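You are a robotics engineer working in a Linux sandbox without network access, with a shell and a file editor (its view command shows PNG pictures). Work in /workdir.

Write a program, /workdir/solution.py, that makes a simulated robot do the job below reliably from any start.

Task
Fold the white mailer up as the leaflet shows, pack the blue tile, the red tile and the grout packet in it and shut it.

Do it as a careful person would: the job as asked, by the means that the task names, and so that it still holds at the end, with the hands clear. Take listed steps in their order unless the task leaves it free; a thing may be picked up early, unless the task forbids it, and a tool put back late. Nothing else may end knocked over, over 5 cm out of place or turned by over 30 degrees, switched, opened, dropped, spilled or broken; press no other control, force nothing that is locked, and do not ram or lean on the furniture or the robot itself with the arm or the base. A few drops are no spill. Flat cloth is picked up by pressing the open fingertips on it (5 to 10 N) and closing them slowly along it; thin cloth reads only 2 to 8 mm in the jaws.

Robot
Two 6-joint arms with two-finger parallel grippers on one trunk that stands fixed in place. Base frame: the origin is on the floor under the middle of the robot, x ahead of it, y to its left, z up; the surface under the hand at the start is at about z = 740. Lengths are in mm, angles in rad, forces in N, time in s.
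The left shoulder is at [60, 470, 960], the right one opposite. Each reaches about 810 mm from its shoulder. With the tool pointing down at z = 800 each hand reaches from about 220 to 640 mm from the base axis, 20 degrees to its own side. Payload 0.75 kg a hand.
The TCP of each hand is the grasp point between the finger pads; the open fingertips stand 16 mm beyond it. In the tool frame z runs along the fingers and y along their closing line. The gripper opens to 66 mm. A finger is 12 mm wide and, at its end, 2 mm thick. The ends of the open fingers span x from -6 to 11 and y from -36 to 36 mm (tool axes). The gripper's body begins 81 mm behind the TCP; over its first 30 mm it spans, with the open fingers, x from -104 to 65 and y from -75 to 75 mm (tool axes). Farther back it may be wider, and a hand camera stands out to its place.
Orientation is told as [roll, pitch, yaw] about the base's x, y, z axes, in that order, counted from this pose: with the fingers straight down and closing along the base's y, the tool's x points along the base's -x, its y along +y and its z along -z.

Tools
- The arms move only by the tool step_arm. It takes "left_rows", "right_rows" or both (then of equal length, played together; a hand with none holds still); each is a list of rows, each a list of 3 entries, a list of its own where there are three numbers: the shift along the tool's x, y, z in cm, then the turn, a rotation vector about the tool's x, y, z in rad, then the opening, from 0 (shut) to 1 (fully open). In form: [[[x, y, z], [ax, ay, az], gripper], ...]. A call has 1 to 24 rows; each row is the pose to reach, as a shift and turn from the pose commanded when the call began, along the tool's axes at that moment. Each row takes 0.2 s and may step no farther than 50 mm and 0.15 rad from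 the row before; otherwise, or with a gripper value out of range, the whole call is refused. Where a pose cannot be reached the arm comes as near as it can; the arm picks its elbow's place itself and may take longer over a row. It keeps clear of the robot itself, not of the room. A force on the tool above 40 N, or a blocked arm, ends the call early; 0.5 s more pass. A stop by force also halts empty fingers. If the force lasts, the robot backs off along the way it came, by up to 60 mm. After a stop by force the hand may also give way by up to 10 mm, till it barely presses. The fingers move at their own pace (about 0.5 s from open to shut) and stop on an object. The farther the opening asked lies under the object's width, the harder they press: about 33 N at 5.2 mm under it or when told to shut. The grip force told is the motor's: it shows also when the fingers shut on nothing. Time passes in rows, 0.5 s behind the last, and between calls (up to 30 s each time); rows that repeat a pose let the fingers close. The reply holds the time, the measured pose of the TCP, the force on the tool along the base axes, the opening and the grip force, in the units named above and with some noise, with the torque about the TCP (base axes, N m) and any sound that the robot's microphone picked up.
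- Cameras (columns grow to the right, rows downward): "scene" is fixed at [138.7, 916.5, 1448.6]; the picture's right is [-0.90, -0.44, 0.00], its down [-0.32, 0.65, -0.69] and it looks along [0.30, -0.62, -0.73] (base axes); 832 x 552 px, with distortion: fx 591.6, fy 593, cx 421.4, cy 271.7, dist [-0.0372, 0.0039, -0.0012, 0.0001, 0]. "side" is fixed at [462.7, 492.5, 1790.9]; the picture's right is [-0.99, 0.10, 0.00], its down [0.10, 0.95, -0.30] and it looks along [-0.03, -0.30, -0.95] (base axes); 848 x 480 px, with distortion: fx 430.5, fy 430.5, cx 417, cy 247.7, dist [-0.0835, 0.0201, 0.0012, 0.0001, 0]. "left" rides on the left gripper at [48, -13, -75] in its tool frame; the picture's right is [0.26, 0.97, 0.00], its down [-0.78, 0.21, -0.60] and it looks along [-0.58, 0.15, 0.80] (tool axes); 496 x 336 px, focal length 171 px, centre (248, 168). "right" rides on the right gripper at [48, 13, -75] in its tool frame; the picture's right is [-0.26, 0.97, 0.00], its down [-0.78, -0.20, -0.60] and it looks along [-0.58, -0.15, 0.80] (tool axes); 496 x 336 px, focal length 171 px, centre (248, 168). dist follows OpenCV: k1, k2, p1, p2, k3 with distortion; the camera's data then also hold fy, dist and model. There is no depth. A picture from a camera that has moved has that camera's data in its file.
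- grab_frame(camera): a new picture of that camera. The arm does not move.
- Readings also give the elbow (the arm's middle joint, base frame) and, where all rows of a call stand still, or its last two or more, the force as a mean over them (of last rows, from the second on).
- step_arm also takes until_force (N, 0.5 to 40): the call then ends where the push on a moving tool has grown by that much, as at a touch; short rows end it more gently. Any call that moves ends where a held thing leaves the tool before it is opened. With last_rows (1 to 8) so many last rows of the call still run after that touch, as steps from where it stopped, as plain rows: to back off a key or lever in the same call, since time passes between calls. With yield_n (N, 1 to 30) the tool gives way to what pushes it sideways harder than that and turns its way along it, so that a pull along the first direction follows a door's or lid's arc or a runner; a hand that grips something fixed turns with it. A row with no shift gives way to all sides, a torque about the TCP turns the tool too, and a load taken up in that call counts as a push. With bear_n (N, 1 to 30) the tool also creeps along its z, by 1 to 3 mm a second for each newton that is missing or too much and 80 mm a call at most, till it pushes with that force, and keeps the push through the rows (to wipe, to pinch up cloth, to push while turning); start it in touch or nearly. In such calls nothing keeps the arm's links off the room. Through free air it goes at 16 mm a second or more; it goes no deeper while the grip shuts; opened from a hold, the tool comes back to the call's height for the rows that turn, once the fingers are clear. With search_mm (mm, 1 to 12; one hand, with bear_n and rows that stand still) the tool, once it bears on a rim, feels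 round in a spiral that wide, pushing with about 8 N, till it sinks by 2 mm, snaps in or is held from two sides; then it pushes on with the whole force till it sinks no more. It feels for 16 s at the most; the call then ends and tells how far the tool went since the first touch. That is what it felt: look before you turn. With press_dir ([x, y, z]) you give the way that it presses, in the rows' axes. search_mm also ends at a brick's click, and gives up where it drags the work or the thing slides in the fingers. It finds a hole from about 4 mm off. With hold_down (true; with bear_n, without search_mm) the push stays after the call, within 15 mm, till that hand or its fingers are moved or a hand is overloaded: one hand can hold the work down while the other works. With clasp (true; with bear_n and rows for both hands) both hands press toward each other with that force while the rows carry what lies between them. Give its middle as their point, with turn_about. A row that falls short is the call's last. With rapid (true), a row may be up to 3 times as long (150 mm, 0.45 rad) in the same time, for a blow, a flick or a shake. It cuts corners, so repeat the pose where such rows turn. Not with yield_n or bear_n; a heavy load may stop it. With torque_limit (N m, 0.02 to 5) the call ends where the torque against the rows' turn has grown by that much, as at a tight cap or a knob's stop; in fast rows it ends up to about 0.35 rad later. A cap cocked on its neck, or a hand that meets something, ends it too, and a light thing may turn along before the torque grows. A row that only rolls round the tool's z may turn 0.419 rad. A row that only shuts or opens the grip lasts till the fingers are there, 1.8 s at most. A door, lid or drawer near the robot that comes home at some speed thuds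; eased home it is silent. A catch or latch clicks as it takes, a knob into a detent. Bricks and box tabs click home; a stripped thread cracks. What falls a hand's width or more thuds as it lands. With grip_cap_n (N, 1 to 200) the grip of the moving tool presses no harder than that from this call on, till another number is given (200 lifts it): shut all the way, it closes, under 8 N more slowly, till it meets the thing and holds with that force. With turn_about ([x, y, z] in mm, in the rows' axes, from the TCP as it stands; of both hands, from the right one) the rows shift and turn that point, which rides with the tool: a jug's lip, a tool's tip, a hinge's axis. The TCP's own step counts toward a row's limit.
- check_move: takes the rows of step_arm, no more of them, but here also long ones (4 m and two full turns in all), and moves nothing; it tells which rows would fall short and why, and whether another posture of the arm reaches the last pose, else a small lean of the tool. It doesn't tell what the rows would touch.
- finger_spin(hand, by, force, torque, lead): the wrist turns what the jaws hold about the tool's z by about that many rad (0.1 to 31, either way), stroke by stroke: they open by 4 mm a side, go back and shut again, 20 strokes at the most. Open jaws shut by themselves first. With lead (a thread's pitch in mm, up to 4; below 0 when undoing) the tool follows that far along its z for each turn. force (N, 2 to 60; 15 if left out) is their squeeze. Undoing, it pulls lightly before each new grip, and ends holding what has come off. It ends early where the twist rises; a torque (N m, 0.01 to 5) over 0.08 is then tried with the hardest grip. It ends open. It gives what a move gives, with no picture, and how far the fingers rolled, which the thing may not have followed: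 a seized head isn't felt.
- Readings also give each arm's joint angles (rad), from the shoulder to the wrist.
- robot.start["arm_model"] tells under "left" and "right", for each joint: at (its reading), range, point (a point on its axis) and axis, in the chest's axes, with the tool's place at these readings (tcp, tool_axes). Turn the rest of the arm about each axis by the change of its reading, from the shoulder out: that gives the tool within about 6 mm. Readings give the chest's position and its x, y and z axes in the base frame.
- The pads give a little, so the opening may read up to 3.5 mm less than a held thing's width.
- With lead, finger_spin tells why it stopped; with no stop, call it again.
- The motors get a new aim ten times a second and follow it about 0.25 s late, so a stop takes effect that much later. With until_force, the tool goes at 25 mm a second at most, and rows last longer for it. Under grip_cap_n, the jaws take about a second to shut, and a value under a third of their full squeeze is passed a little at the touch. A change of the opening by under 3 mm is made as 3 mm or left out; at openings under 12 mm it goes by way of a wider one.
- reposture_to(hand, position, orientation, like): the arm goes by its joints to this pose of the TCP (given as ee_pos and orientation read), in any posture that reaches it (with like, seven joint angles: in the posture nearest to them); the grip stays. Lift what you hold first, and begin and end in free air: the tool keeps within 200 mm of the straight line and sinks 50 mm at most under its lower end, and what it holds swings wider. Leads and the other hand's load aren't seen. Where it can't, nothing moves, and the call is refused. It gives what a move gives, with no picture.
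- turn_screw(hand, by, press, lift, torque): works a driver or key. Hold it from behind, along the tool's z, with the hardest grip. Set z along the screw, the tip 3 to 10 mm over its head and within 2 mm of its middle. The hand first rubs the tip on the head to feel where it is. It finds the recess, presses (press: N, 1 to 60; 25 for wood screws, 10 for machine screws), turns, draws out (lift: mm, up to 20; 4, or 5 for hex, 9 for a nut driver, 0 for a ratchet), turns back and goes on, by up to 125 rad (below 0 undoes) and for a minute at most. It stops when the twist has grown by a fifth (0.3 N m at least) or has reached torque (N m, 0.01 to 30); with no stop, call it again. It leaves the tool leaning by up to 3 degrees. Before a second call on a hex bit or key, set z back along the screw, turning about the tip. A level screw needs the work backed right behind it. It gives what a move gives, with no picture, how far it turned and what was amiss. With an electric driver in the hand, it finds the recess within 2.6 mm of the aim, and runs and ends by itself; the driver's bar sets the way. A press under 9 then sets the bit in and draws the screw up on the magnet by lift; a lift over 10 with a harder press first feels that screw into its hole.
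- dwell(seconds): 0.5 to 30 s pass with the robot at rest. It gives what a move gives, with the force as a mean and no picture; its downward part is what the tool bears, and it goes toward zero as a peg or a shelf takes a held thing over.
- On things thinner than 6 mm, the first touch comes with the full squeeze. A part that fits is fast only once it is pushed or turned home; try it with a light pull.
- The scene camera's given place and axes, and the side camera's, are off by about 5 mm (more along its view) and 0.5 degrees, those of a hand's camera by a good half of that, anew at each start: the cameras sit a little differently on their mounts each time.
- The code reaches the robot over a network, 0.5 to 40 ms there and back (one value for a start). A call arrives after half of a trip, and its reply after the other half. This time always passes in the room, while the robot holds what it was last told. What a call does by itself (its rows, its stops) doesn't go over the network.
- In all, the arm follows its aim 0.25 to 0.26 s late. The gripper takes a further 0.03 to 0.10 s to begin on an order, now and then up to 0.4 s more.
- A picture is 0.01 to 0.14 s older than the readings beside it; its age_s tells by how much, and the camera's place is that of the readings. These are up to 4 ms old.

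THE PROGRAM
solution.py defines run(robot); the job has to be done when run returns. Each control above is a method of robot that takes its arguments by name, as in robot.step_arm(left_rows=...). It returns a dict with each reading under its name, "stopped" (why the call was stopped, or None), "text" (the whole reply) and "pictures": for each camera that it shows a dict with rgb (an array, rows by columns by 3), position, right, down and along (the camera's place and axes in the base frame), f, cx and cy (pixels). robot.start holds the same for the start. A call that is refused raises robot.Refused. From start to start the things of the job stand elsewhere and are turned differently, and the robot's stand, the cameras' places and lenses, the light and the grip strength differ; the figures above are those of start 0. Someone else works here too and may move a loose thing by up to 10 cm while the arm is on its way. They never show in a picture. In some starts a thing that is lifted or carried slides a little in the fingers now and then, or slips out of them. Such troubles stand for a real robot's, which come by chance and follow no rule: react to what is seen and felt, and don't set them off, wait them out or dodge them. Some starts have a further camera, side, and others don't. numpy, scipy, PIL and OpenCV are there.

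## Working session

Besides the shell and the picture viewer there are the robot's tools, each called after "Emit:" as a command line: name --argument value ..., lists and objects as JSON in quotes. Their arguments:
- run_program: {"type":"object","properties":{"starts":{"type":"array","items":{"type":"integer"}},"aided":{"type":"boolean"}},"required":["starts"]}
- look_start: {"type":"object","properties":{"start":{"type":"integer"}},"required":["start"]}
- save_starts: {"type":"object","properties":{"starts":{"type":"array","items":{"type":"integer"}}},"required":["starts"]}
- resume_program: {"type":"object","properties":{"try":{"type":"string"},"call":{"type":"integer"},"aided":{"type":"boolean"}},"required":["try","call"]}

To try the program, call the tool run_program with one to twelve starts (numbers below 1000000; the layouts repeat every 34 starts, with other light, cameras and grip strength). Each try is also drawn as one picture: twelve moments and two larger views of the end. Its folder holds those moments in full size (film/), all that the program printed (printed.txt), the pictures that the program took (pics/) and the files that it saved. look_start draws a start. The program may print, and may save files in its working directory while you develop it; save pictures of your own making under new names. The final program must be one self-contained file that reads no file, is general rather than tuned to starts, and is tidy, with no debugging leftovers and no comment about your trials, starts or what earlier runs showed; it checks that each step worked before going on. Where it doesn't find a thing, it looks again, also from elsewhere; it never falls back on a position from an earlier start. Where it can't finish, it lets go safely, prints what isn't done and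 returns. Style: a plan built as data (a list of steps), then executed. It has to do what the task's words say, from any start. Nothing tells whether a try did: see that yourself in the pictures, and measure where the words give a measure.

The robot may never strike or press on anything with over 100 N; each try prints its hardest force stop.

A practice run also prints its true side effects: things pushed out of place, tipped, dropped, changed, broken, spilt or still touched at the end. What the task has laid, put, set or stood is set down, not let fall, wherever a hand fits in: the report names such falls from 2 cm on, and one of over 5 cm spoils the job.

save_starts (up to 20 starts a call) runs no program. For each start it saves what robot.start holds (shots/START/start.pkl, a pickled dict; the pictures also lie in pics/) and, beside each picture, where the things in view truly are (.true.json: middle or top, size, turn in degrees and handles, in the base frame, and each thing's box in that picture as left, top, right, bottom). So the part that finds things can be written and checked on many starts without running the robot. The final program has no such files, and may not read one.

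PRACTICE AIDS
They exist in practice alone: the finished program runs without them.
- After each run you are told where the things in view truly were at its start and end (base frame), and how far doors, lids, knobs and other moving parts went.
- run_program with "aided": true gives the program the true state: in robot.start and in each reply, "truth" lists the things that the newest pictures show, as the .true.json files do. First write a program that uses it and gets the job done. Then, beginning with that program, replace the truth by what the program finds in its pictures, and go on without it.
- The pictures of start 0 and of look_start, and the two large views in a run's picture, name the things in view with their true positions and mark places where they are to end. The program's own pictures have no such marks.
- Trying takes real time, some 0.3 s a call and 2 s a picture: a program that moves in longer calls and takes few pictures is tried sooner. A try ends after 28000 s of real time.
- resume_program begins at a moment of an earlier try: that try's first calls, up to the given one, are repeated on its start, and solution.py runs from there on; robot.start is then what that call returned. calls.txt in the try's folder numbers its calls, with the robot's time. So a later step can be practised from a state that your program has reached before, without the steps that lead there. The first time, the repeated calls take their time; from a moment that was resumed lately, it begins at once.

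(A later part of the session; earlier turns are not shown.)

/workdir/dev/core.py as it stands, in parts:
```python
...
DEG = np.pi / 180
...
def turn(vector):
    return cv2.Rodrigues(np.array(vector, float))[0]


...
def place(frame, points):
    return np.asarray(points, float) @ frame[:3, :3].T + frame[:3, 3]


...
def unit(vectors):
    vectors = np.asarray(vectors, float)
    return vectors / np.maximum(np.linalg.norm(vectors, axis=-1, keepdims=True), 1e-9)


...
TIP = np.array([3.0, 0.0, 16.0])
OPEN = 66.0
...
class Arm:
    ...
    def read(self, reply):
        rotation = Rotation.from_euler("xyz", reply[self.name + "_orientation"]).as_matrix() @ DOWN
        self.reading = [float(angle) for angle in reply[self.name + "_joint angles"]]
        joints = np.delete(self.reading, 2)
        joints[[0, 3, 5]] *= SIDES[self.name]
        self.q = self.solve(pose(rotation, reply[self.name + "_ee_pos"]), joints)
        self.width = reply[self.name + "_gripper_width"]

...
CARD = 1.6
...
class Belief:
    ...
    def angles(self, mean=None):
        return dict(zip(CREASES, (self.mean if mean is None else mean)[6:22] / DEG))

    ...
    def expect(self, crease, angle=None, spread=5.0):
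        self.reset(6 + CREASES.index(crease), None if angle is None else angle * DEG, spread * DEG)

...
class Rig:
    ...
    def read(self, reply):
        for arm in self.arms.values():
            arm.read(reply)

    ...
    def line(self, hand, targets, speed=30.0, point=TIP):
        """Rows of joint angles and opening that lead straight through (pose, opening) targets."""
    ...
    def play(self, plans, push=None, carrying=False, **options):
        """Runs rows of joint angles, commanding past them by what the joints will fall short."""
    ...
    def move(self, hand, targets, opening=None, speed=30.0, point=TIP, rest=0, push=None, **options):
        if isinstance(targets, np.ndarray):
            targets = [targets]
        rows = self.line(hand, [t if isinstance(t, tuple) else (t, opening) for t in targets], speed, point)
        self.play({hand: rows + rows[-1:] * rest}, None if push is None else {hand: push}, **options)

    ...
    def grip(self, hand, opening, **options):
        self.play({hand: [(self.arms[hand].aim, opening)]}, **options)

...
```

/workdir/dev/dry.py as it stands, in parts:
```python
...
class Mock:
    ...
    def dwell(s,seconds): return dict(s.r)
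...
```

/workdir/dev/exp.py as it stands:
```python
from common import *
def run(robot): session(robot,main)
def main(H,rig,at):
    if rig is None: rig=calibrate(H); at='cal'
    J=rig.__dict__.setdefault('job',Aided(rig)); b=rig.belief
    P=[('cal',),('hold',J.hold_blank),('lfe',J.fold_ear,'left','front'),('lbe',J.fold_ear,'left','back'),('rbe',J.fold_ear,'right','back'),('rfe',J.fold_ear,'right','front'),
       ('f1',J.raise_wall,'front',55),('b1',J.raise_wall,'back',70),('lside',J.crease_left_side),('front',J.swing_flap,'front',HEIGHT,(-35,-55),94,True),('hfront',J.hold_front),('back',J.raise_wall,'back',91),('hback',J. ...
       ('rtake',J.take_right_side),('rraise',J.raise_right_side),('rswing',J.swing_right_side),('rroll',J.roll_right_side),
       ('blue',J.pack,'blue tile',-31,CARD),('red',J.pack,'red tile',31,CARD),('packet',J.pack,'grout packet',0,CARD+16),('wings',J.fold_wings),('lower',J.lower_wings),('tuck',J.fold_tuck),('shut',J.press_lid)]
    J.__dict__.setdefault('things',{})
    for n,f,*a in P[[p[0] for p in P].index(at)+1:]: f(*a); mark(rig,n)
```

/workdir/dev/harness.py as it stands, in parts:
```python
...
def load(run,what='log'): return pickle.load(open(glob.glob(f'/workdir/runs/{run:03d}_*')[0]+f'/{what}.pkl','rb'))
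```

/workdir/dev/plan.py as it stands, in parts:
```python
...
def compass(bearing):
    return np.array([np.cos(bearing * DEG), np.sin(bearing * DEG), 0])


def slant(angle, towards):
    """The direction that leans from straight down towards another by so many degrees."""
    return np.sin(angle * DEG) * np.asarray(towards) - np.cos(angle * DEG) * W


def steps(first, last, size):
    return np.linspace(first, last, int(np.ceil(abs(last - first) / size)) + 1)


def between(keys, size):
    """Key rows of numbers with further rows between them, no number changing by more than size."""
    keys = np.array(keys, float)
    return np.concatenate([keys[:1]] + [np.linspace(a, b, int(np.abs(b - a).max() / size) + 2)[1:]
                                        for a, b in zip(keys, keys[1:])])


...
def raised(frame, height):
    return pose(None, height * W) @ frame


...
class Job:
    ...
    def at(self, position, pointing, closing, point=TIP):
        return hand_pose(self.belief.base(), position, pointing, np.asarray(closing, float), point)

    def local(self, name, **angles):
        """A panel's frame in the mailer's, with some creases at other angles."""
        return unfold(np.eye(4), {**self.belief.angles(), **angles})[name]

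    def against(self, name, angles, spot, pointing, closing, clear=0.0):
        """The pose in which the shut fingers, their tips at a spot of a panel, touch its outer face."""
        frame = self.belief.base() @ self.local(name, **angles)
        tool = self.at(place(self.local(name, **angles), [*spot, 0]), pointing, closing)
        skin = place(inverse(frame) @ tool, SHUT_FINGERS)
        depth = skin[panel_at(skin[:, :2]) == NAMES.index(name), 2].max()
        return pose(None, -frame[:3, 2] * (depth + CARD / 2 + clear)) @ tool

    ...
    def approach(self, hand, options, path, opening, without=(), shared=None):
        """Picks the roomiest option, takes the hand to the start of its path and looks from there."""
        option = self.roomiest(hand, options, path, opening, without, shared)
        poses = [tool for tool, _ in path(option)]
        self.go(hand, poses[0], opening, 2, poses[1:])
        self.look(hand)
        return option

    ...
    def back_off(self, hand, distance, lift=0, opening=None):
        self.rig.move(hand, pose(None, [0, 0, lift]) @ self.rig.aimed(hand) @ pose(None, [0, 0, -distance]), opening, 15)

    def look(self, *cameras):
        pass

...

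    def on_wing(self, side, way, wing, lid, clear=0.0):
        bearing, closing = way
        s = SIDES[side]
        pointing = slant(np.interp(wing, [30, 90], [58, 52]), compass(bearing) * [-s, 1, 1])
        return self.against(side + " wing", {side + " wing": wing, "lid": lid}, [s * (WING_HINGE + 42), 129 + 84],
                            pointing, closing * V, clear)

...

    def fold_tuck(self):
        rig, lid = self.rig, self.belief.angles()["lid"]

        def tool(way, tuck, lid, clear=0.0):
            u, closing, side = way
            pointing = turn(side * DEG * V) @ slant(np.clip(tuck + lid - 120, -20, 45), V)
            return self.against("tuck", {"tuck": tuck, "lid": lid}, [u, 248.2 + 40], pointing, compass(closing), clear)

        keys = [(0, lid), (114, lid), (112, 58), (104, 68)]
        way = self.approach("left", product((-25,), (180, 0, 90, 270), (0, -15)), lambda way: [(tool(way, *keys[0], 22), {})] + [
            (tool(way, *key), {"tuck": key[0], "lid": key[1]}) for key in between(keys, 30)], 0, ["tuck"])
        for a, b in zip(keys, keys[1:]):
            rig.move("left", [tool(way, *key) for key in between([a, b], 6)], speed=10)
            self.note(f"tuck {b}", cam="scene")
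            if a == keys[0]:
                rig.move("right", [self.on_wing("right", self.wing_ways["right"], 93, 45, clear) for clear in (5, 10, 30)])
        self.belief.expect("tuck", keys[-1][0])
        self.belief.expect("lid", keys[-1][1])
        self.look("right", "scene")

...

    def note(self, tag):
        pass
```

```bash
cd /workdir/dev
python3 - <<'E'
s=open('plan.py').read()
a=s.index('    def on_wing('); b=s.index('    def fold_tuck(')
s=s[:a]+'''    def on_left_wing(self, way, wing, lid, out=0.0):
        bias, spin = way
        frame = self.local("left wing", **{"left wing": wing, "lid": lid})
        return self.at(place(frame, [-130, 210, 0]), frame[:3, :3] @ compass(-bias), spin * frame[:3, 2], TIP + [0, 0, out])

    def on_right_wing(self, way, wing, lid, clear=0.0):
        bearing, closing = way
        return self.against("right wing", {"right wing": wing, "lid": lid}, [130, 210],
                            slant(np.interp(wing, [30, 90], [58, 52]), compass(180 - bearing)), closing * V, clear)

    def fold_left_wing(self):
        rig = self.rig
        keys = [(0, self.belief.angles()["lid"]), (40, -5), (93, -5)]
        self.left_way = way = self.approach("left", product((55, 48, 62), (1, -1)), lambda way: [
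            (self.on_left_wing(way, *keys[0], 45), {})] + [
            (self.on_left_wing(way, *key), {"left wing": key[0], "lid": key[1]}) for key in between(keys + [(93, 38)], 25)], 30, ["left wing"])
        keys[0] = self.belief.angles()["left wing"], self.belief.angles()["lid"]
        rig.move("left", self.on_left_wing(way, *keys[0]), speed=10)
        rig.grip("left", 0)
        rig.move("left", [self.on_left_wing(way, *key) for key in between(keys, 5)])
        self.note("folded", cam="scene")
        self.belief.expect("left wing", keys[-1][0])
        self.belief.expect("lid", keys[-1][1])

    def fold_right_wing(self):
        lid = self.belief.angles()["lid"]
        self.right_way = way = self.approach("right", product((-8, 0, 10), (1, -1)), lambda way: [
            (self.on_right_wing(way, 0, lid, 22), {})] + [
            (self.on_right_wing(way, *key), {"right wing": key[0], "lid": key[1]})
            for key in ((0, lid), (45, lid), (93, lid), (93, 45))], 0, ["right wing"])
        self.rig.move("right", [self.on_right_wing(way, wing, lid) for wing in steps(0, 94, 6)], speed=10)
        self.note("folded", "right")
        self.belief.expect("right wing", 94)
        self.look("left", "right")

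    def lower_wings(self):
        rig = self.rig
        for first, last in ((-5, 15), (15, 27), (27, 38)):
            rig.play({"left": rig.line("left", [(self.on_left_wing(self.left_way, 93, lid), 0) for lid in steps(first, last, 3)]),
                      "right": rig.line("right", [(self.on_right_wing(self.right_way, 94, lid), 0) for lid in steps(first, last, 3)])})
            self.note(f"lid {last}", cam="scene")
        rig.grip("left", 24)
        self.back_off("left", 45)
        rig.move("right", [self.on_right_wing(self.right_way, 94, lid) for lid in steps(38, 44, 3)])
        self.belief.expect("lid", 44)
        self.look("left", "scene")

'''+s[b:]
s=s.replace('self.on_wing("right", self.wing_ways["right"], 93, 45, clear)','self.on_right_wing(self.right_way, 94, 44, clear)')
open('plan.py','w').write(s)
s=open('exp.py').read()
s=s.replace("('wings',J.fold_wings)","('lwing',J.fold_left_wing),('rwing',J.fold_right_wing)")
open('exp.py','w').write(s)
E
time W=-10 python3 dry.py 5 53 packet 2>&1 | cut -c1-200 | head -30; cat /tmp/dry/log.txt | grep chose
```

```text
call 385
(55, 1) no posture 0.2 [-0.7 -0.6 -0.5 -0.7 -0.5  0.   0.5  1.9  2.3] [2.3 2.1 1.4 0.8 0.5 0.4 0.6 0.6 1.3] [-2.  -1.8 -1.8 -1.8 -2.3  3.1  2.3  0.7 -0. ]
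(55, -1) no posture 0.2 [-0.7 -0.6 -0.5 -0.7 -0.5  0.   0.5  1.9  2.3] [2.3 2.1 1.4 0.8 0.5 0.4 0.6 0.5 1.2] [ 1.1  1.3  1.3  1.3  0.8 -0.  -0.9 -2.4 -3.1]
(48, 1) no posture 0.28 [-0.8 -0.7 -0.7 -0.9 -0.9 -3.1 -2.3 -1.  -0.9] [ 2.3  2.   1.4  0.7  0.4 -0.2 -0.4 -0.7 -1.4] [-2.  -1.8 -1.7 -1.6 -1.9 -0.  -1.2 -2.7  3. ]
(48, -1) no posture 0.2 [-0.8 -0.7 -0.7 -0.9 -0.8  0.1  0.8  2.1  2.3] [2.3 2.  1.4 0.7 0.4 0.3 0.5 0.7 1.4] [ 1.1  1.3  1.4  1.6  1.1 -0.1 -1.2 -2.6  3.1]
(62, 1) no posture 0.2 [-0.6 -0.5 -0.4 -0.5 -0.3 -0.   0.3  1.5  2.3] [2.4 2.2 1.5 0.8 0.7 0.6 0.7 0.4 1.1] [-2.  -1.9 -1.9 -2.  -2.5  3.1  2.5  1.1  0.1]
(62, -1) no posture 0.2 [-0.6 -0.5 -0.4 -0.5 -0.3  0.   0.3  1.5  2.3] [2.4 2.2 1.5 0.8 0.7 0.6 0.7 0.4 1. ] [ 1.1  1.2  1.3  1.1  0.6 -0.  -0.7 -2.  -3. ]
  File " roomiest:117 < approach:125 < fold_left_wing:596 < main:11 Failure('the left hand has no room to work')

385 chose 0 None
real	0m1.019s
user	0m0.655s
sys	0m0.169s
```

```bash
cd /workdir/dev; python3 - <<'E'
s=open('plan.py').read()
s=s.replace("frame[:3, :3] @ compass(-bias), spin * frame[:3, 2], TIP + [0, 0, out])\n\n    def on_right","frame[:3, :3] @ compass(-np.interp(wing, [5, 80], [20, bias])),\n                       spin * frame[:3, 2], TIP + [0, 0, out])\n\n    def on_right")
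s=s.replace("product((55, 48, 62), (1, -1))","product((68, 62, 74), (1, -1))")
s=s.replace('''        rig.grip("left", 0)
        rig.move("left", [self.on_left_wing''','''        rig.grip("left", 0, grip_cap_n=8)
        rig.move("left", [self.on_left_wing''')
s=s.replace('''        rig.grip("left", 24)
        self.back_off("left", 45)
        rig.move("right", [self.on_right_wing''','''        rig.grip("left", 24, grip_cap_n=200)
        self.back_off("left", 45)
        rig.move("right", [self.on_right_wing''')
s=s.replace("(93, 38)","(93, 35)").replace("(27, 38)","(27, 35)").replace("steps(38, 44, 3)","steps(35, 44, 3)")
open('plan.py','w').write(s)
E
time W=-10 python3 dry.py 5 53 packet 2>&1 | cut -c1-200 | head -30; cat /tmp/dry/log.txt | grep chose
```

```text
call 385
(68, 1) no posture 1.06 [-1.  -1.1 -1.  -1.1 -0.6 -0.   0.2  1.   2.2] [1.9 1.8 1.3 0.8 0.5 0.7 0.8 0.4 0.8] [-1.7 -1.6 -1.4 -1.3 -2.2  3.1  2.6  1.7  0.3]
(68, -1) [60. 52. 51. 48. 44. 30. 23. 23. 23.] [-64. -40. 220.] [-74. -24. -62.]
(-8, 1) [59. 53. 48. 29. 23.] [ 96. -21.  69.] [-23.   6.  28.]
(-25, 180, 0) [50. 42. 38. 28. 27. 24. 22.  3.] [-29. -62.  69.] [11.  4. 18.]
(-25, 180, -15) [50. 42. 37. 26. 25. 22. 21.  3.] [-29. -62.  69.] [11.  4. 18.]
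(-25, 0, 0) [51. 43. 41. 34. 32. 27. 15.  2.] [-29. -62.  69.] [-5. -4. 18.]
(-25, 0, -15) no posture 1.65 [-0.3 -0.3 -0.3 -0.3 -0.2  1.7  2.3  2.4] [1.5 1.5 1.4 1.3 0.7 0.3 0.5 0.6] [2.8 2.8 2.9 2.9 2.9 0.9 0.3 0.1]
(-25, 90, 0) [51. 44. 39. 27. 26. 24. 22.  4.] [-29. -62.  69.] [ 7. -9. 17.]
(-25, 90, -15) [50. 43. 38. 26. 26. 23. 21.  3.] [-29. -62.  69.] [ 8. -8. 16.]
(-25, 270, 0) no posture 1.54 [-0.1 -0.1 -0.1 -0.1  0.1 -1.9 -1.5 -1.3] [ 1.6  1.6  1.5  1.4  0.9 -0.5 -0.6 -0.6] [-2.  -2.  -2.  -2.  -2.3 -0.2 -0.8 -1. ]
(-25, 270, -15) no posture 1.65 [-0.3 -0.3 -0.3 -0.3 -0.2 -1.4 -0.9 -0.8] [ 1.5  1.5  1.4  1.3  0.7 -0.2 -0.5 -0.5] [-1.8 -1.8 -1.8 -1.7 -1.9 -0.8 -1.5 -1.6]
(40, 0, 1) [26.  2.  6.] [ 87. -37. 111.] [-13. -13.   2.]
(40, 0, -1) [29.  6. 10.] [ 87. -37. 111.] [19. 13.  2.]
(40, 20, 1) [23.  3.  6.] [ 87. -37. 111.] [-14. -10.  -0.]
(40, 20, -1) [23.  7. 10.] [ 81. -48. 115.] [12. 21. -2.]
(48, 0, 1) [24.  1.  4.] [ 87. -37. 111.] [-11. -14.  -0.]
(48, 0, -1) [27.  5.  8.] [ 87. -37. 111.] [17. 14. -0.]
(48, 20, 1) [21.  1.  4.] [ 87. -37. 111.] [-12.  -9.  -3.]
(48, 20, -1) [21.  4.  9.] [ 87. -44. 111.] [17. 16. -4.]
(55, 0, 1) [23.  1.  2.] [ 87. -37. 111.] [ -9. -14.  -2.]
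(55, 0, -1) [26.  3.  6.] [ 87. -37. 111.] [15. 14. -2.]
(55, 20, 1) [21.  0.  2.] [ 87. -37. 111.] [-11.  -9.  -4.]
(55, 20, -1) [20.  2.  7.] [ 87. -44. 111.] [16. 15. -6.]
dry ok t=718
385 chose 23 (68, -1)
392 chose 23 (-8, 1)
403 chose 4 (-25, 90, 0)
413 chose 7 (40, 20, -1)
real	0m15.928s
user	0m15.589s
sys	0m0.102s
```

Emit:
resume_program --try "053_start5" --call 385 --aided true

```text
start 5: the program ran to its end; ended at 686 s after 24 calls; force stops 0; side effects: none; picture: runs/054_start5/film.png
truly, at the start (base frame, mm): white mailer middle [388.0, 224.0, 741.0], turned -92.0 degrees; blue tile middle [483.0, -228.0, 757.0], turned -29.0 degrees; white mailer inside top [392.0, 223.0, 742.0], turned -92.0 degrees; red tile middle [528.0, -156.0, 757.0], turned -29.0 degrees; grout packet middle [572.0, -84.0, 758.0], turned -34.0 degrees; sample board middle [528.0, -156.0, 744.0], turned -31.0 degrees; white mailer right inner wall middle [380.0, 22.0, 741.0], turned to 0.0 degrees (shut 90.0, open 0.0); white mailer right front ear middle [290.0, 106.0, 741.0], turned to -0.0 degrees (shut 90.0, open 0.0); white mailer front wall middle [293.0, 227.0, 741.0], turned to 0.0 degrees (shut 90.0, open 0.0); white mailer right outer wall middle [383.0, 94.0, 741.0], turned to 0.0 degrees (shut 90.0, open 0.0); white mailer right wall top middle [381.0, 57.0, 741.0], turned to 0.0 degrees (shut 90.0, open 0.0); white mailer right back ear middle [477.0, 99.0, 741.0], turned to 0.0 degrees (shut 90.0, open 0.0); white mailer back wall middle [483.0, 220.0, 741.0], turned to -0.0 degrees (shut 90.0, open 0.0); white mailer left front ear middle [299.0, 348.0, 741.0], turned to -0.0 degrees (shut 90.0, open 0.0); white mailer left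 outer wall middle [392.0, 353.0, 741.0], turned to -0.0 degrees (shut 90.0, open 0.0); white mailer left wall top middle [394.0, 390.0, 741.0], turned to 0.0 degrees (shut 90.0, open 0.0)
truly, at the end (base frame, mm): white mailer middle [390.0, 239.0, 741.0], turned -93.0 degrees; blue tile middle [393.0, 272.0, 750.0], turned 177.0 degrees; white mailer inside top [394.0, 238.0, 742.0], turned -93.0 degrees; red tile middle [388.0, 204.0, 750.0], turned 177.0 degrees; grout packet middle [391.0, 240.0, 767.0], turned 177.0 degrees; white mailer right wall top middle [384.0, 145.0, 809.0], turned to 88.7 degrees (shut 90.0, open 0.0); white mailer right lid wing middle [417.0, 136.0, 868.0], turned to 58.1 degrees (shut 90.0, open 0.0); white mailer right front ear middle [350.0, 147.0, 774.0], turned to 89.5 degrees (shut 90.0, open 0.0); white mailer right outer wall middle [384.0, 143.0, 775.0], turned to 89.6 degrees (shut 90.0, open 0.0); white mailer right inner wall middle [384.0, 148.0, 776.0], turned to 90.7 degrees (shut 90.0, open 0.0); white mailer right back ear middle [418.0, 143.0, 773.0], turned to 89.6 degrees (shut 90.0, open 0.0); white mailer left wall top middle [395.0, 332.0, 809.0], turned to 87.0 degrees (shut 90.0, open 0.0); white mailer left lid wing middle [430.0, 339.0, 868.0], turned to 54.1 degrees (shut 90.0, open 0.0); white mailer left front ear middle [361.0, 334.0, 774.0], turned to 89.6 degrees (shut 90.0, open 0.0); white mailer left inner wall middle [395.0, 330.0, 776.0], turned to 93.0 degrees (shut 90.0, open 0.0); white mailer left outer wall middle [395.0, 334.0, 775.0], turned to 89.6 degrees (shut 90.0, open 0.0)
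truly, parts that move: white mailer right inner wall turns from 90 (shut) to 0 (open) degrees: 0 at the start, 0 to 91.2 on the way, 90.7 at the end; white mailer right front ear turns from 90 (shut) to 0 (open) degrees: -0 at the start, -0 to 89.5 on the way, 89.5 at the end; white mailer front wall turns from 90 (shut) to 0 (open) degrees: 0 at the start, 0 to 89.4 on the way, 89.4 at the end; white mailer right outer wall turns from 90 (shut) to 0 (open) degrees: 0 at the start, 0 to 89.6 on the way, 89.6 at the end; white mailer right wall top turns from 90 (shut) to 0 (open) degrees: 0 at the start, 0 to 88.7 on the way, 88.7 at the end; white mailer right back ear turns from 90 (shut) to 0 (open) degrees: 0 at the start, 0 to 89.6 on the way, 89.6 at the end; white mailer back wall turns from 90 (shut) to 0 (open) degrees: -0 at the start, -0 to 91.1 on the way, 91 at the end; white mailer left front ear turns from 90 (shut) to 0 (open) degrees: -0 at the start, -0 to 89.6 on the way, 89.6 at the end
```

```bash
cd /workdir; N=150 ./last 5 .6 | sed -E 's/ (F|B|[rl](o|r|i|fe|be))=[0-9]+//g' | cut -c1-150
```

```text
15:53
385 resumed 053_start5 packet 1.0
385 chose 23 (68, -1)
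388 look (168/194) | T 393 238 741 -93 t0 L=-42 T=-1
393 folded at [-87.   29.4 155.5] miss [ 1.7 -1.3 -1.8] g 1.6 F [-5 -7  1] | T 392 238 741 -93 t0 L=-13 T=-1 lw=92
393 MARK lwing t=666 real 19
393 chose 23 (-8, 1)
395 look (127/185) | T 392 238 741 -93 t0 L=-13 T=-1 lw=93
396 folded at [ 91.3  26.7 152.3] miss [-2.7 -3.8  0.2] g 0.0 F [ 16 -12   1] | T 390 238 741 -94 t0 L=-13 T=-1 rw=92 lw=93
398 look (269/332) | T 390 238 741 -94 t0 L=-13 T=-1 rw=92 lw=93
398 MARK rwing t=675 real 36
400 lid 15 at [-85.7  -2.4 135.9] miss [ 0.4 -1.2 -1.1] g 1.6 F [3 4 1] | T 390 239 741 -93 t0 L=12 T=-1 rw=93 lw=93
402 lid 27 at [-86.  -15.8 121.1] miss [ 0.7 -0.  -0.9] g 1.6 F [0 2 6] | T 390 239 741 -93 t0 L=24 T=-1 rw=92 lw=92
404 lid 35 at [-86.  -22.  109.8] miss [ 0.7 -0.3 -0.6] g 1.6 F [0 0 6] | T 390 239 741 -93 t0 L=33 rw=92 lw=92
409 look (521/609) | T 390 239 741 -93 t0 rw=58 lw=54
409 MARK lower t=686 real 57
409 chose 1 (-25, 180, 0)
  File " travel:819 < go:135 < approach:127 < fold_tuck:640 < main:11 Failure('the left hand finds no clear way')
```

View /workdir/view/sheet.png

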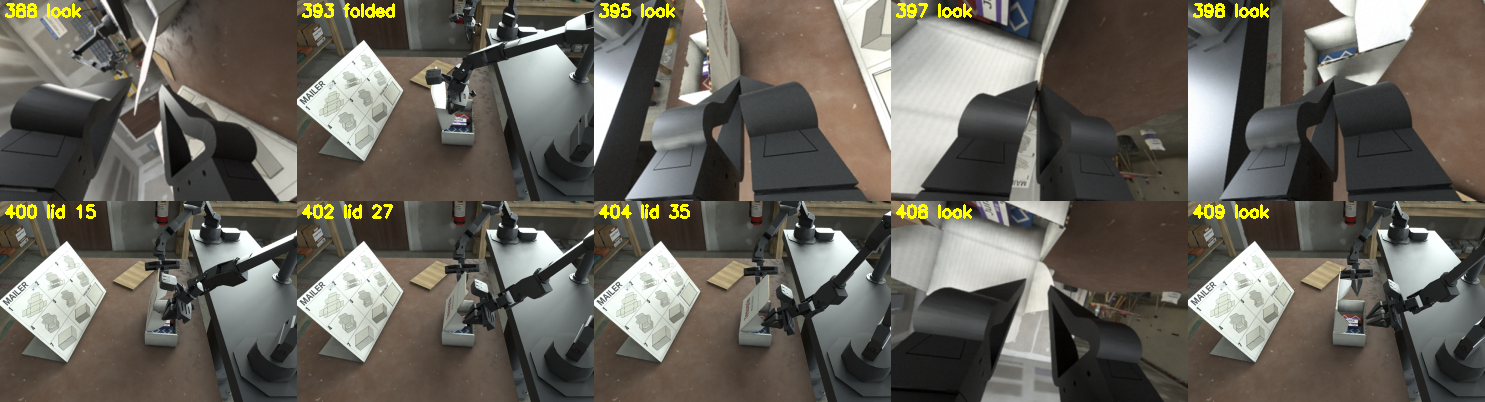

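```bash
cd /workdir; tail -9 runs/054_start5/calls.txt; ls runs/054_start5/film; cd dev; python3 -c "
from harness import *
for e in load(54)[-3:]: print(e['n'],e['cam'],e['th']['white mailer lid']['now'],'white mailer lid' in e['fresh'],e['mean'][8]/DEG)"
```

```text
401 679.9 s step_arm
402 679.9 s grab_frame
403 681.3 s step_arm
404 681.3 s grab_frame
405 683.1 s step_arm
406 684.2 s step_arm
407 685.6 s step_arm
408 685.6 s grab_frame
409 685.6 s grab_frame
00_475s.png
01_501s.png
02_528s.png
03_556s.png
04_586s.png
05_619s.png
06_666s.png
07_678s.png
08_680s.png
09_681s.png
10_686s.png
11_686s.png
404 scene 32.9 True -12.588652744233343
408 left 4.3 True 44.0
409 scene 4.3 False 44.0
```

```bash
cd /workdir/dev
python3 - <<'E'
s=open('plan.py').read()
a=s.index('    def lower_wings('); b=s.index('    def note(')
s=s[:a]+'''    def lower_wings(self):
        rig, lids = self.rig, steps(-5, 36, 3)
        rig.play({"left": rig.line("left", [(self.on_left_wing(self.left_way, 93, lid), 0) for lid in lids]),
                  "right": rig.line("right", [(self.on_right_wing(self.right_way, 94, lid), 0) for lid in lids])})
        rig.move("right", [self.on_right_wing(self.right_way, 94, lids[-1], clear) for clear in (4, 8, 30)])
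        self.belief.expect("lid", lids[-1])
        self.look("right", "scene")

    def on_lid(self, way, lid, clear=0.0):
        tilt, bearing, closing = way
        return self.against("lid", {"lid": lid}, [66, 129 + 88], slant(tilt, compass(180 - bearing)), closing * V, clear)

    def hold_lid(self):
        rig, first = self.rig, self.belief.angles()["lid"]
        self.right_way = way = self.approach("right", product((42, 50, 57), (0, 15), (1, -1)), lambda way: [
            (self.on_lid(way, first, 25), {})] + [(self.on_lid(way, lid), {"lid": lid}) for lid in (first, 90)],
            0, ["lid", "right wing"], 2)
        rig.move("right", self.on_lid(way, first), speed=8)
        rig.grip("left", 24, grip_cap_n=200)
        self.back_off("left", 45)
        rig.move("right", [self.on_lid(way, lid) for lid in steps(first, 40, 3)])
        self.belief.expect("lid", 40)
        self.look("left", "scene")

    def fold_tuck(self):
        rig, lid = self.rig, self.belief.angles()["lid"]

        def tool(way, tuck, lid, clear=0.0):
            u, closing, side = way
            pointing = turn(side * DEG * V) @ slant(np.clip(tuck + lid - 120, -20, 45), V)
            return self.against("tuck", {"tuck": tuck, "lid": lid}, [u, 248.2 + 44], pointing, compass(closing), clear)

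        keys = [(0, lid), (40, lid), (80, lid), (114, lid), (112, 58), (105, 66)]
        way = self.approach("left", product((-25,), (180, 0, 90, 270), (0, -15)), lambda way: [(tool(way, *keys[0], 22), {})] + [
            (tool(way, *key), {"tuck": key[0], "lid": key[1]}) for key in keys[:-1]], 0, ["tuck"])
        for a, b in zip(keys, keys[1:]):
            rows = between([a, b], 4)
            if a == keys[0]:
                rig.move("left", tool(way, *a), speed=10)
            rig.play({"left": rig.line("left", [(tool(way, *key), 0) for key in rows]),
                      "right": rig.line("right", [(self.on_lid(self.right_way, key[1]), 0) for key in rows])})
            self.note(f"tuck {b}", cam="right")
        self.belief.expect("tuck", keys[-1][0])
        self.belief.expect("lid", keys[-1][1])
        self.back_off("left", 50)
        self.look("left", "scene")

    def press_lid(self):
        rig, first, way = self.rig, self.belief.angles()["lid"], self.right_way
        rig.move("right", [self.on_lid(way, lid) for lid in steps(first, 90, 2)], speed=5)
        self.note("down", "right", "left")
        rig.move("right", self.on_lid(way, 90), push=-12 * W, rest=2)
        self.note("pressed", "right", "left")
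        rig.move("right", self.on_lid(way, 90, 40), speed=10)
        self.belief.expect("lid", 90)
        self.belief.expect("tuck", 90)
        self.look("left", "right", "scene")
        rig.robot.dwell(seconds=10)
        self.look("left")

'''+s[b:]
open('plan.py','w').write(s)
s=open('exp.py').read()
s=s.replace("('tuck',","('hlid',J.hold_lid),('tuck',")
open('exp.py','w').write(s)
E
python3 dry.py 5 54 rwing 2>&1 | cut -c1-200 | head -30; cat /tmp/dry/log.txt | grep chose
```

```text
call 398
dry ok t=723
400 chose 6 (57, 0, -1)
406 chose 15 (-25, 180, 0)
```

Emit:
resume_program --try "054_start5" --call 398 --aided true

```text
start 5: the program ran to its end; ended at 736 s after 40 calls; force stops 0; side effects: sample box flap is still touched; picture: runs/055_start5/film.png
truly, at the start (base frame, mm): white mailer middle [388.0, 224.0, 741.0], turned -92.0 degrees; blue tile middle [483.0, -228.0, 757.0], turned -29.0 degrees; white mailer inside top [392.0, 223.0, 742.0], turned -92.0 degrees; red tile middle [528.0, -156.0, 757.0], turned -29.0 degrees; grout packet middle [572.0, -84.0, 758.0], turned -34.0 degrees; sample board middle [528.0, -156.0, 744.0], turned -31.0 degrees; white mailer right inner wall middle [380.0, 22.0, 741.0], turned to 0.0 degrees (shut 90.0, open 0.0); white mailer right front ear middle [290.0, 106.0, 741.0], turned to -0.0 degrees (shut 90.0, open 0.0); white mailer front wall middle [293.0, 227.0, 741.0], turned to 0.0 degrees (shut 90.0, open 0.0); white mailer right outer wall middle [383.0, 94.0, 741.0], turned to 0.0 degrees (shut 90.0, open 0.0); white mailer right wall top middle [381.0, 57.0, 741.0], turned to 0.0 degrees (shut 90.0, open 0.0); white mailer right back ear middle [477.0, 99.0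, 741.0], turned to 0.0 degrees (shut 90.0, open 0.0); white mailer back wall middle [483.0, 220.0, 741.0], turned to -0.0 degrees (shut 90.0, open 0.0); white mailer left front ear middle [299.0, 348.0, 741.0], turned to -0.0 degrees (shut 90.0, open 0.0); white mailer left outer wall middle [392.0, 353.0, 741.0], turned to -0.0 degrees (shut 90.0, open 0.0); white mailer left wall top middle [394.0, 390.0, 741.0], turned to 0.0 degrees (shut 90.0, open 0.0)
truly, at the end (base frame, mm): white mailer middle [393.0, 237.0, 741.0], turned -94.0 degrees; blue tile middle [397.0, 270.0, 750.0], turned 176.0 degrees; red tile middle [391.0, 203.0, 750.0], turned 176.0 degrees; grout packet middle [395.0, 238.0, 767.0], turned 176.0 degrees; white mailer tuck flap middle [305.0, 244.0, 839.0], turned to -0.2 degrees (shut 90.0, open 0.0); white mailer right wall top middle [386.0, 144.0, 809.0], turned to 88.7 degrees (shut 90.0, open 0.0); white mailer right lid wing middle [381.0, 150.0, 796.0], turned to 88.9 degrees (shut 90.0, open 0.0); white mailer lid middle [394.0, 237.0, 821.0], turned to 77.6 degrees (shut 90.0, open 0.0); white mailer right inner wall middle [386.0, 147.0, 776.0], turned to 90.7 degrees (shut 90.0, open 0.0); white mailer right outer wall middle [386.0, 141.0, 775.0], turned to 89.6 degrees (shut 90.0, open 0.0); white mailer front wall middle [332.0, 242.0, 775.0], turned to 89.4 degrees (shut 90.0, open 0.0); white mailer left lid wing middle [395.0, 325.0, 796.0], turned to 88.5 degrees (shut 90.0, open 0.0); white mailer left wall top middle [400.0, 331.0, 809.0], turned to 87.0 degrees (shut 90.0, open 0.0); white mailer back wall middle [453.0, 233.0, 775.0], turned to 91.1 degrees (shut 90.0, open 0.0); white mailer left inner wall middle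 [400.0, 328.0, 776.0], turned to 92.9 degrees (shut 90.0, open 0.0); white mailer left outer wall middle [400.0, 333.0, 775.0], turned to 89.6 degrees (shut 90.0, open 0.0)
truly, parts that move: white mailer right inner wall turns from 90 (shut) to 0 (open) degrees: 0 at the start, 0 to 90.8 on the way, 90.7 at the end; white mailer right front ear turns from 90 (shut) to 0 (open) degrees: -0 at the start, -0 to 89.6 on the way, 89.5 at the end; white mailer front wall turns from 90 (shut) to 0 (open) degrees: 0 at the start, 0 to 89.6 on the way, 89.4 at the end; white mailer right outer wall turns from 90 (shut) to 0 (open) degrees: 0 at the start, 0 to 89.6 on the way, 89.6 at the end; white mailer right wall top turns from 90 (shut) to 0 (open) degrees: 0 at the start, 0 to 88.7 on the way, 88.7 at the end; white mailer right back ear turns from 90 (shut) to 0 (open) degrees: 0 at the start, 0 to 89.6 on the way, 89.6 at the end; white mailer back wall turns from 90 (shut) to 0 (open) degrees: -0 at the start, -0 to 91.1 on the way, 91.1 at the end; white mailer left front ear turns from 90 (shut) to 0 (open) degrees: -0 at the start, -0 to 89.6 on the way, 89.6 at the end
```

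```bash
cd /workdir; N=150 ./last 5 .6 | sed -E 's/ (F|B|[rl](o|r|i|fe|be))=[0-9]+//g' | cut -c1-150
```

```text
15:58
398 resumed 054_start5 rwing 0.6
402 look (344/410) | T 390 238 741 -93 t0 L=35 rw=87 lw=92
402 MARK lower t=681 real 12
402 chose 6 (57, 0, -1)
405 look (38/47) | T 390 238 741 -93 t0 L=35 T=-1 rw=87 lw=92
411 look (431/530) | T 390 238 741 -93 t0 L=36 T=-1 rw=88 lw=88
411 MARK hlid t=695 real 34
411 chose 15 (-25, 180, 0)
414 look (52/57) | T 390 238 741 -93 t0 L=35 T=-1 rw=87 lw=88
417 tuck (40, np.float64(35.955569081894744)) at [-25.4 -54.  176.5] miss [ 0.4 -0.6 -1.3] g 0.0 F [0 0 4] | T 390 238 741 -93 t0 L=46 T=3 rw=88 lw=88
419 tuck (80, np.float64(35.955569081894744)) at [-24.9 -52.8 147. ] miss [-0.1  0.1 -0.1] g 0.0 F [ 5 10  0] | T 390 238 741 -93 t0 L=55 T=3 rw=88 lw
421 tuck (114, np.float64(35.955569081894744)) at [-26.1 -36.1 127. ] miss [ 1.1 -0.1  0. ] g 0.0 F [ 5  4 -1] | T 393 237 741 -94 t0 L=62 T=2 rw=89 l
423 tuck (112, 58) at [-24.9 -53.2  87.5] miss [-0.1  0.3 -0.4] g 0.0 F [2 2 4] | T 393 237 741 -94 t0 L=83 T=2 rw=89 lw=89
425 tuck (105, 66) at [-25.3 -58.4  74.7] miss [ 0.3 -1.4 -2.5] g 0.0 F [-1  1 10] | T 393 237 741 -94 t0 L=88 T=3 rw=89 lw=89
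428 look (370/458) | T 393 237 741 -94 t0 L=77 T=2 rw=89 lw=88
428 MARK tuck t=720 real 69
430 down at [ 65.9 -26.3  76.3] miss [ 0.1 -2.1 -4.3] g 0.0 F [-1  1  4] | T 393 237 741 -94 t0 L=88 T=2 rw=89 lw=89
432 pressed at [ 66.1 -25.3  74. ] miss [-0.1 -3.1 -2.1] g 0.0 F [ 1  0 17] | T 393 237 741 -94 t0 L=88 rw=89 lw=89
436 look (497/628) | T 393 237 741 -94 t0 L=78 rw=89 lw=88
438 look (158/219) | T 393 237 741 -94 t0 L=78 rw=89 lw=88
438 MARK shut t=736 real 92
```

```bash
cd /workdir/dev
python3 - <<'E'
s=open('plan.py').read()
a=s.index('    def hold_lid('); b=s.index('    def press_lid(')
s=s[:a]+'''    def fold_tuck(self):
        rig = self.rig
        keys = [(0, self.belief.angles()["lid"]), (20, 42), (90, 42)]

        def tool(way, tuck, lid, out=0.0):
            bias, spin = way
            frame = self.local("tuck", tuck=tuck, lid=lid)
            return self.at(place(frame, [69, 248.2 + 35, 0]), frame[:3, :3] @ compass(180 + bias), spin * frame[:3, 2], TIP + [0, 0, out])

        way = self.approach("right", product((0, -12), (1, -1)), lambda way: [(tool(way, *keys[0], 40), {})] + [
            (tool(way, *key), {"tuck": key[0], "lid": key[1]}) for key in between(keys, 25)], 28, ["tuck", "right wing"], 2)
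        keys[0] = self.belief.angles()["tuck"], self.belief.angles()["lid"]
        rig.move("right", tool(way, *keys[0]), speed=10)
        rig.grip("right", 0, grip_cap_n=15)
        rig.grip("left", 24, grip_cap_n=200)
        self.back_off("left", 85)
        rig.move("right", [tool(way, *key) for key in between(keys, 6)])
        self.note("folded", "right")
        self.belief.expect("tuck", keys[-1][0])
        self.belief.expect("lid", keys[-1][1])
        self.look("left", "right")

    def on_tuck(self, way, tuck, lid, clear=0.0):
        closing, side = way
        pointing = turn(side * DEG * V) @ slant(np.clip(tuck + lid - 120, 30, 45), V)
        return self.against("tuck", {"tuck": tuck, "lid": lid}, [-25, 248.2 + 34], pointing, compass(closing), clear)

    def hold_tuck(self):
        rig = self.rig
        keys = [(self.belief.angles()["tuck"], self.belief.angles()["lid"]), (114, 45)]
        self.left_way = way = self.approach("left", product((180, 0, 90, 270), (0, 15)), lambda way: [(self.on_tuck(way, *keys[0], 22), {})] + [
            (self.on_tuck(way, *key), {"tuck": key[0], "lid": key[1]}) for key in keys + [(112, 58)]], 0, ["tuck"])
        keys[0] = self.belief.angles()["tuck"], self.belief.angles()["lid"]
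        rig.move("left", self.on_tuck(way, *keys[0]), speed=8)
        rig.grip("right", 8, grip_cap_n=200)
        self.back_off("right", 45)
        self.note("taken", cam="right")
        rig.move("left", [self.on_tuck(way, *key) for key in between(keys, 4)])
        self.belief.expect("tuck", keys[-1][0])
        self.belief.expect("lid", keys[-1][1])
        self.look("right", "scene")

    def tuck_in(self):
        rig, first = self.rig, self.belief.angles()["lid"]
        self.right_way = way = self.approach("right", product((42, 50, 57), (0, 15), (1, -1)), lambda way: [
            (self.on_lid(way, first, 25), {})] + [(self.on_lid(way, lid), {"lid": lid}) for lid in (first, 90)],
            0, ["lid", "right wing"], 2)
        rig.move("right", self.on_lid(way, 45), speed=8)
        keys = [(114, 45), (113, 60), (105, 69)]
        for a, b in zip(keys, keys[1:]):
            rows = between([a, b], 3)
            rig.play({"left": rig.line("left", [(self.on_tuck(self.left_way, *key), 0) for key in rows]),
                      "right": rig.line("right", [(self.on_lid(way, key[1]), 0) for key in rows])})
            self.note(f"tuck {b}", cam="scene")
        self.belief.expect("tuck", keys[-1][0])
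        self.belief.expect("lid", keys[-1][1])
        self.back_off("left", 50)
        self.look("left", "scene")

'''+s[b:]
open('plan.py','w').write(s)
s=open('exp.py').read()
s=s.replace("('hlid',J.hold_lid),('tuck',J.fold_tuck)","('tuck',J.fold_tuck),('htuck',J.hold_tuck),('in',J.tuck_in)")
open('exp.py','w').write(s)
E
python3 dry.py 5 55 lower 2>&1 | cut -c1-200 | head -30; cat /tmp/dry/log.txt | grep chose
```

```text
call 402
dry ok t=726
402 chose 22 (0, 1)
409 chose 19 (180, 15)
415 chose 8 (50, 0, -1)
```

Emit:
resume_program --try "055_start5" --call 402 --aided true

```text
start 5: the program ran to its end; ended at 742 s after 40 calls; force stops 0; side effects: none; picture: runs/056_start5/film.png
truly, at the start (base frame, mm): white mailer middle [388.0, 224.0, 741.0], turned -92.0 degrees; blue tile middle [483.0, -228.0, 757.0], turned -29.0 degrees; white mailer inside top [392.0, 223.0, 742.0], turned -92.0 degrees; red tile middle [528.0, -156.0, 757.0], turned -29.0 degrees; grout packet middle [572.0, -84.0, 758.0], turned -34.0 degrees; sample board middle [528.0, -156.0, 744.0], turned -31.0 degrees; white mailer right inner wall middle [380.0, 22.0, 741.0], turned to 0.0 degrees (shut 90.0, open 0.0); white mailer right front ear middle [290.0, 106.0, 741.0], turned to -0.0 degrees (shut 90.0, open 0.0); white mailer front wall middle [293.0, 227.0, 741.0], turned to 0.0 degrees (shut 90.0, open 0.0); white mailer right outer wall middle [383.0, 94.0, 741.0], turned to 0.0 degrees (shut 90.0, open 0.0); white mailer right wall top middle [381.0, 57.0, 741.0], turned to 0.0 degrees (shut 90.0, open 0.0); white mailer right back ear middle [477.0, 99.0, 741.0], turned to 0.0 degrees (shut 90.0, open 0.0); white mailer back wall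 middle [483.0, 220.0, 741.0], turned to -0.0 degrees (shut 90.0, open 0.0); white mailer left front ear middle [299.0, 348.0, 741.0], turned to -0.0 degrees (shut 90.0, open 0.0); white mailer left outer wall middle [392.0, 353.0, 741.0], turned to -0.0 degrees (shut 90.0, open 0.0); white mailer left wall top middle [394.0, 390.0, 741.0], turned to 0.0 degrees (shut 90.0, open 0.0)
truly, at the end (base frame, mm): white mailer middle [419.0, 233.0, 741.0], turned -101.0 degrees; blue tile middle [425.0, 265.0, 750.0], turned 170.0 degrees; white mailer inside top [423.0, 232.0, 742.0], turned -101.0 degrees; red tile middle [411.0, 198.0, 750.0], turned 170.0 degrees; grout packet middle [419.0, 233.0, 767.0], turned 169.0 degrees; white mailer tuck flap middle [339.0, 248.0, 841.0], turned to 40.2 degrees (shut 90.0, open 0.0); white mailer right lid wing middle [395.0, 147.0, 806.0], turned to 88.7 degrees (shut 90.0, open 0.0); white mailer right wall top middle [401.0, 141.0, 809.0], turned to 88.7 degrees (shut 90.0, open 0.0); white mailer lid middle [422.0, 232.0, 830.0], turned to 68.2 degrees (shut 90.0, open 0.0); white mailer right front ear middle [368.0, 147.0, 773.0], turned to 89.6 degrees (shut 90.0, open 0.0); white mailer right inner wall middle [401.0, 143.0, 776.0], turned to 90.7 degrees (shut 90.0, open 0.0); white mailer right outer wall middle [401.0, 138.0, 775.0], turned to 89.6 degrees (shut 90.0, open 0.0); white mailer front wall middle [359.0, 244.0, 775.0], turned to 91.1 degrees (shut 90.0, open 0.0); white mailer left lid wing middle [429.0, 321.0, 806.0], turned to 88.5 degrees (shut 90.0, open 0.0); white mailer back wall middle [478.0, 221.0, 775.0], turned to 91.1 degrees (shut 90.0, open 0.0); white mailer left wall top middle [436.0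, 325.0, 809.0], turned to 87.0 degrees (shut 90.0, open 0.0)
truly, parts that move: white mailer right inner wall turns from 90 (shut) to 0 (open) degrees: 0 at the start, 0 to 90.7 on the way, 90.7 at the end; white mailer right front ear turns from 90 (shut) to 0 (open) degrees: -0 at the start, -0 to 89.6 on the way, 89.6 at the end; white mailer front wall turns from 90 (shut) to 0 (open) degrees: 0 at the start, 0 to 91.1 on the way, 91.1 at the end; white mailer right outer wall turns from 90 (shut) to 0 (open) degrees: 0 at the start, 0 to 89.6 on the way, 89.6 at the end; white mailer right wall top turns from 90 (shut) to 0 (open) degrees: 0 at the start, 0 to 88.7 on the way, 88.7 at the end; white mailer right back ear turns from 90 (shut) to 0 (open) degrees: 0 at the start, 0 to 89.6 on the way, 89.6 at the end; white mailer back wall turns from 90 (shut) to 0 (open) degrees: -0 at the start, -0 to 91.1 on the way, 91.1 at the end; white mailer left front ear turns from 90 (shut) to 0 (open) degrees: -0 at the start, -0 to 89.6 on the way, 89.6 at the end
```

```bash
cd /workdir; N=150 ./last 6 .5 | sed -E 's/ (F|B|[rl](o|r|i|fe|be))=[0-9]+//g' | cut -c1-150
```

```text
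16:07
402 resumed 055_start5 lower 0.9
402 chose 22 (0, 1)
405 look (23/30) | T 390 238 741 -93 t0 L=35 T=-1 rw=87 lw=92
410 folded at [ 68.6 -46.4 133.7] miss [ 0.4  0.9 -0.3] g 0.8 F [10 -6  5] | T 390 239 741 -93 t0 L=43 T=88 rw=88 lw=88
412 look (191/268) | T 391 239 741 -93 t0 L=43 T=88 rw=88 lw=88
412 MARK tuck t=701 real 31
412 chose 19 (180, 15)
414 look (141/167) | T 391 239 741 -93 t0 L=42 T=88 rw=88 lw=88
418 taken at [-24.5 -48.4 135.2] miss [-0.5  0.5 -0. ] g 0.0 F [-5 -5  4] | T 393 239 741 -93 t0 L=44 T=85 rw=88 lw=88
421 look (304/380) | T 404 236 741 -98 t0 L=49 T=89 rw=88 lw=88
421 MARK htuck t=710 real 44
421 chose 9 (50, 0, -1)
424 look (45/100) | T 404 236 741 -98 t0 L=50 T=89 rw=88 lw=88
427 tuck (113, 60) at [-26.5 -51.   93.3] miss [ 1.5 -0.1  1.1] g 0.0 F [1 1 5] | T 419 233 741 -101 t0 L=64 T=84 rw=89 lw=88
429 tuck (105, 69) at [-25.9 -58.   77.2] miss [ 0.9 -0.5  0.1] g 0.0 F [0 1 5] | T 419 233 741 -101 t0 L=71 T=77 rw=89 lw=88
432 look (369/421) | T 419 233 741 -101 t0 L=71 T=52 rw=89 lw=88
432 MARK in t=726 real 67
434 down at [ 66.8 -25.4  76.2] miss [-0.8 -2.1 -3.5] g 0.0 F [10 -4  7] | T 419 233 741 -101 t0 L=87 T=48 rw=89 lw=89
436 pressed at [ 67.2 -27.6  74.5] miss [-1.2  0.1 -1.8] g 0.0 F [ 1 -2 18] | T 419 233 741 -101 t0 L=88 T=37 rw=89 lw=89
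440 look (498/621) | T 419 233 741 -101 t0 L=68 T=40 rw=89 lw=88
442 look (96/149) | T 419 233 741 -101 t0 L=68 T=40 rw=89 lw=88
442 MARK shut t=742 real 81
```

```bash
cd /workdir/dev
python3 - <<'E'
s=open('plan.py').read()
a=s.index('    def on_lid('); b=s.index('    def fold_tuck(')
s=s[:a]+s[b:]
a=s.index('    def on_tuck('); b=s.index('    def note(')
s=s[:a]+'''    def tuck_in(self):
        """Pinches the lid and the tuck towards each other, and lowers the tuck behind the front wall."""
        rig = self.rig

        def tool(way, tuck, lid, spare=0.0):
            spin, lean = way
            back, front = (place(self.local(name, tuck=tuck, lid=lid), [0, 248.2 + v, -CARD / 2])
                           for name, v in (("lid", -37), ("tuck", 40)))
            return (self.at((back + front) / 2, turn(lean * DEG * unit(back - front)) @ np.cross(back - front, U), spin * (back - front)),
                    min(np.linalg.norm(back - front) + spare, OPEN))

        keys = [(self.belief.angles()["tuck"], self.belief.angles()["lid"]), (118, 45), (118, 60), (108, 68)]
        way = self.approach("left", product((1, -1), (0, -15)), lambda way: [(raised(tool(way, *keys[0])[0], 50), {})] + [
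            (tool(way, *key)[0], {"tuck": key[0], "lid": key[1]}) for key in keys[:-1]], OPEN, ["tuck", "lid"], 2)
        keys[0] = self.belief.angles()["tuck"] + 3, self.belief.angles()["lid"]
        rig.move("left", [tool(way, *keys[0], 12)], speed=10, rest=1)
        rig.grip("left", tool(way, *keys[0])[1])
        rig.grip("right", 8, grip_cap_n=200)
        self.back_off("right", 70)
        self.note("taken", cam="right")
        for a, b in zip(keys, keys[1:]):
            rig.move("left", [tool(way, *key) for key in between([a, b], 4)])
            self.note(f"tuck {b}", cam="right")
        self.belief.expect("tuck", keys[-1][0])
        self.belief.expect("lid", keys[-1][1])
        rig.grip("left", tool(way, *keys[-1], 6)[1])
        self.back_off("left", 60)
        self.look("left", "right")

    def press_lid(self):
        rig, first = self.rig, self.belief.angles()["lid"]

        def tool(closing, lid, clear=0.0):
            return self.against("lid", {"lid": lid}, [0, 129 + 100], -W, compass(closing), clear)

        way = self.approach("left", (90, 270, 180, 0), lambda way: [(tool(way, first, 35), {}), (tool(way, 90), {"lid": 90})], 0, ["lid", "tuck", "front"])
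        rig.move("left", [tool(way, lid) for lid in steps(first, 90, 2)], speed=8)
        self.note("down", "left", "right")
        rig.move("left", tool(way, 90), push=-14 * W, rest=2)
        self.note("pressed", "left", "right")
        rig.move("left", tool(way, 90, 50), speed=10)
        self.belief.expect("lid", 90)
        self.belief.expect("tuck", 90)
        self.look("left", "right", "scene")
        rig.robot.dwell(seconds=10)
        self.look("right")

'''+s[b:]
open('plan.py','w').write(s)
s=open('exp.py').read()
s=s.replace("('htuck',J.hold_tuck),","")
open('exp.py','w').write(s)
E
python3 dry.py 5 56 tuck 2>&1 | cut -c1-200 | head -30; cat /tmp/dry/log.txt | grep chose
```

```text
call 412
  ! tuck_in:670 left gap 53 body 120 jump 0.41 [-0.8  0.1  2.4  0.5  0.1 -0.3] [-0.7  0.1  2.4  1.4  0.2  0.6]
dry ok t=732
412 chose 13 (1, -15)
427 chose 21 90
```

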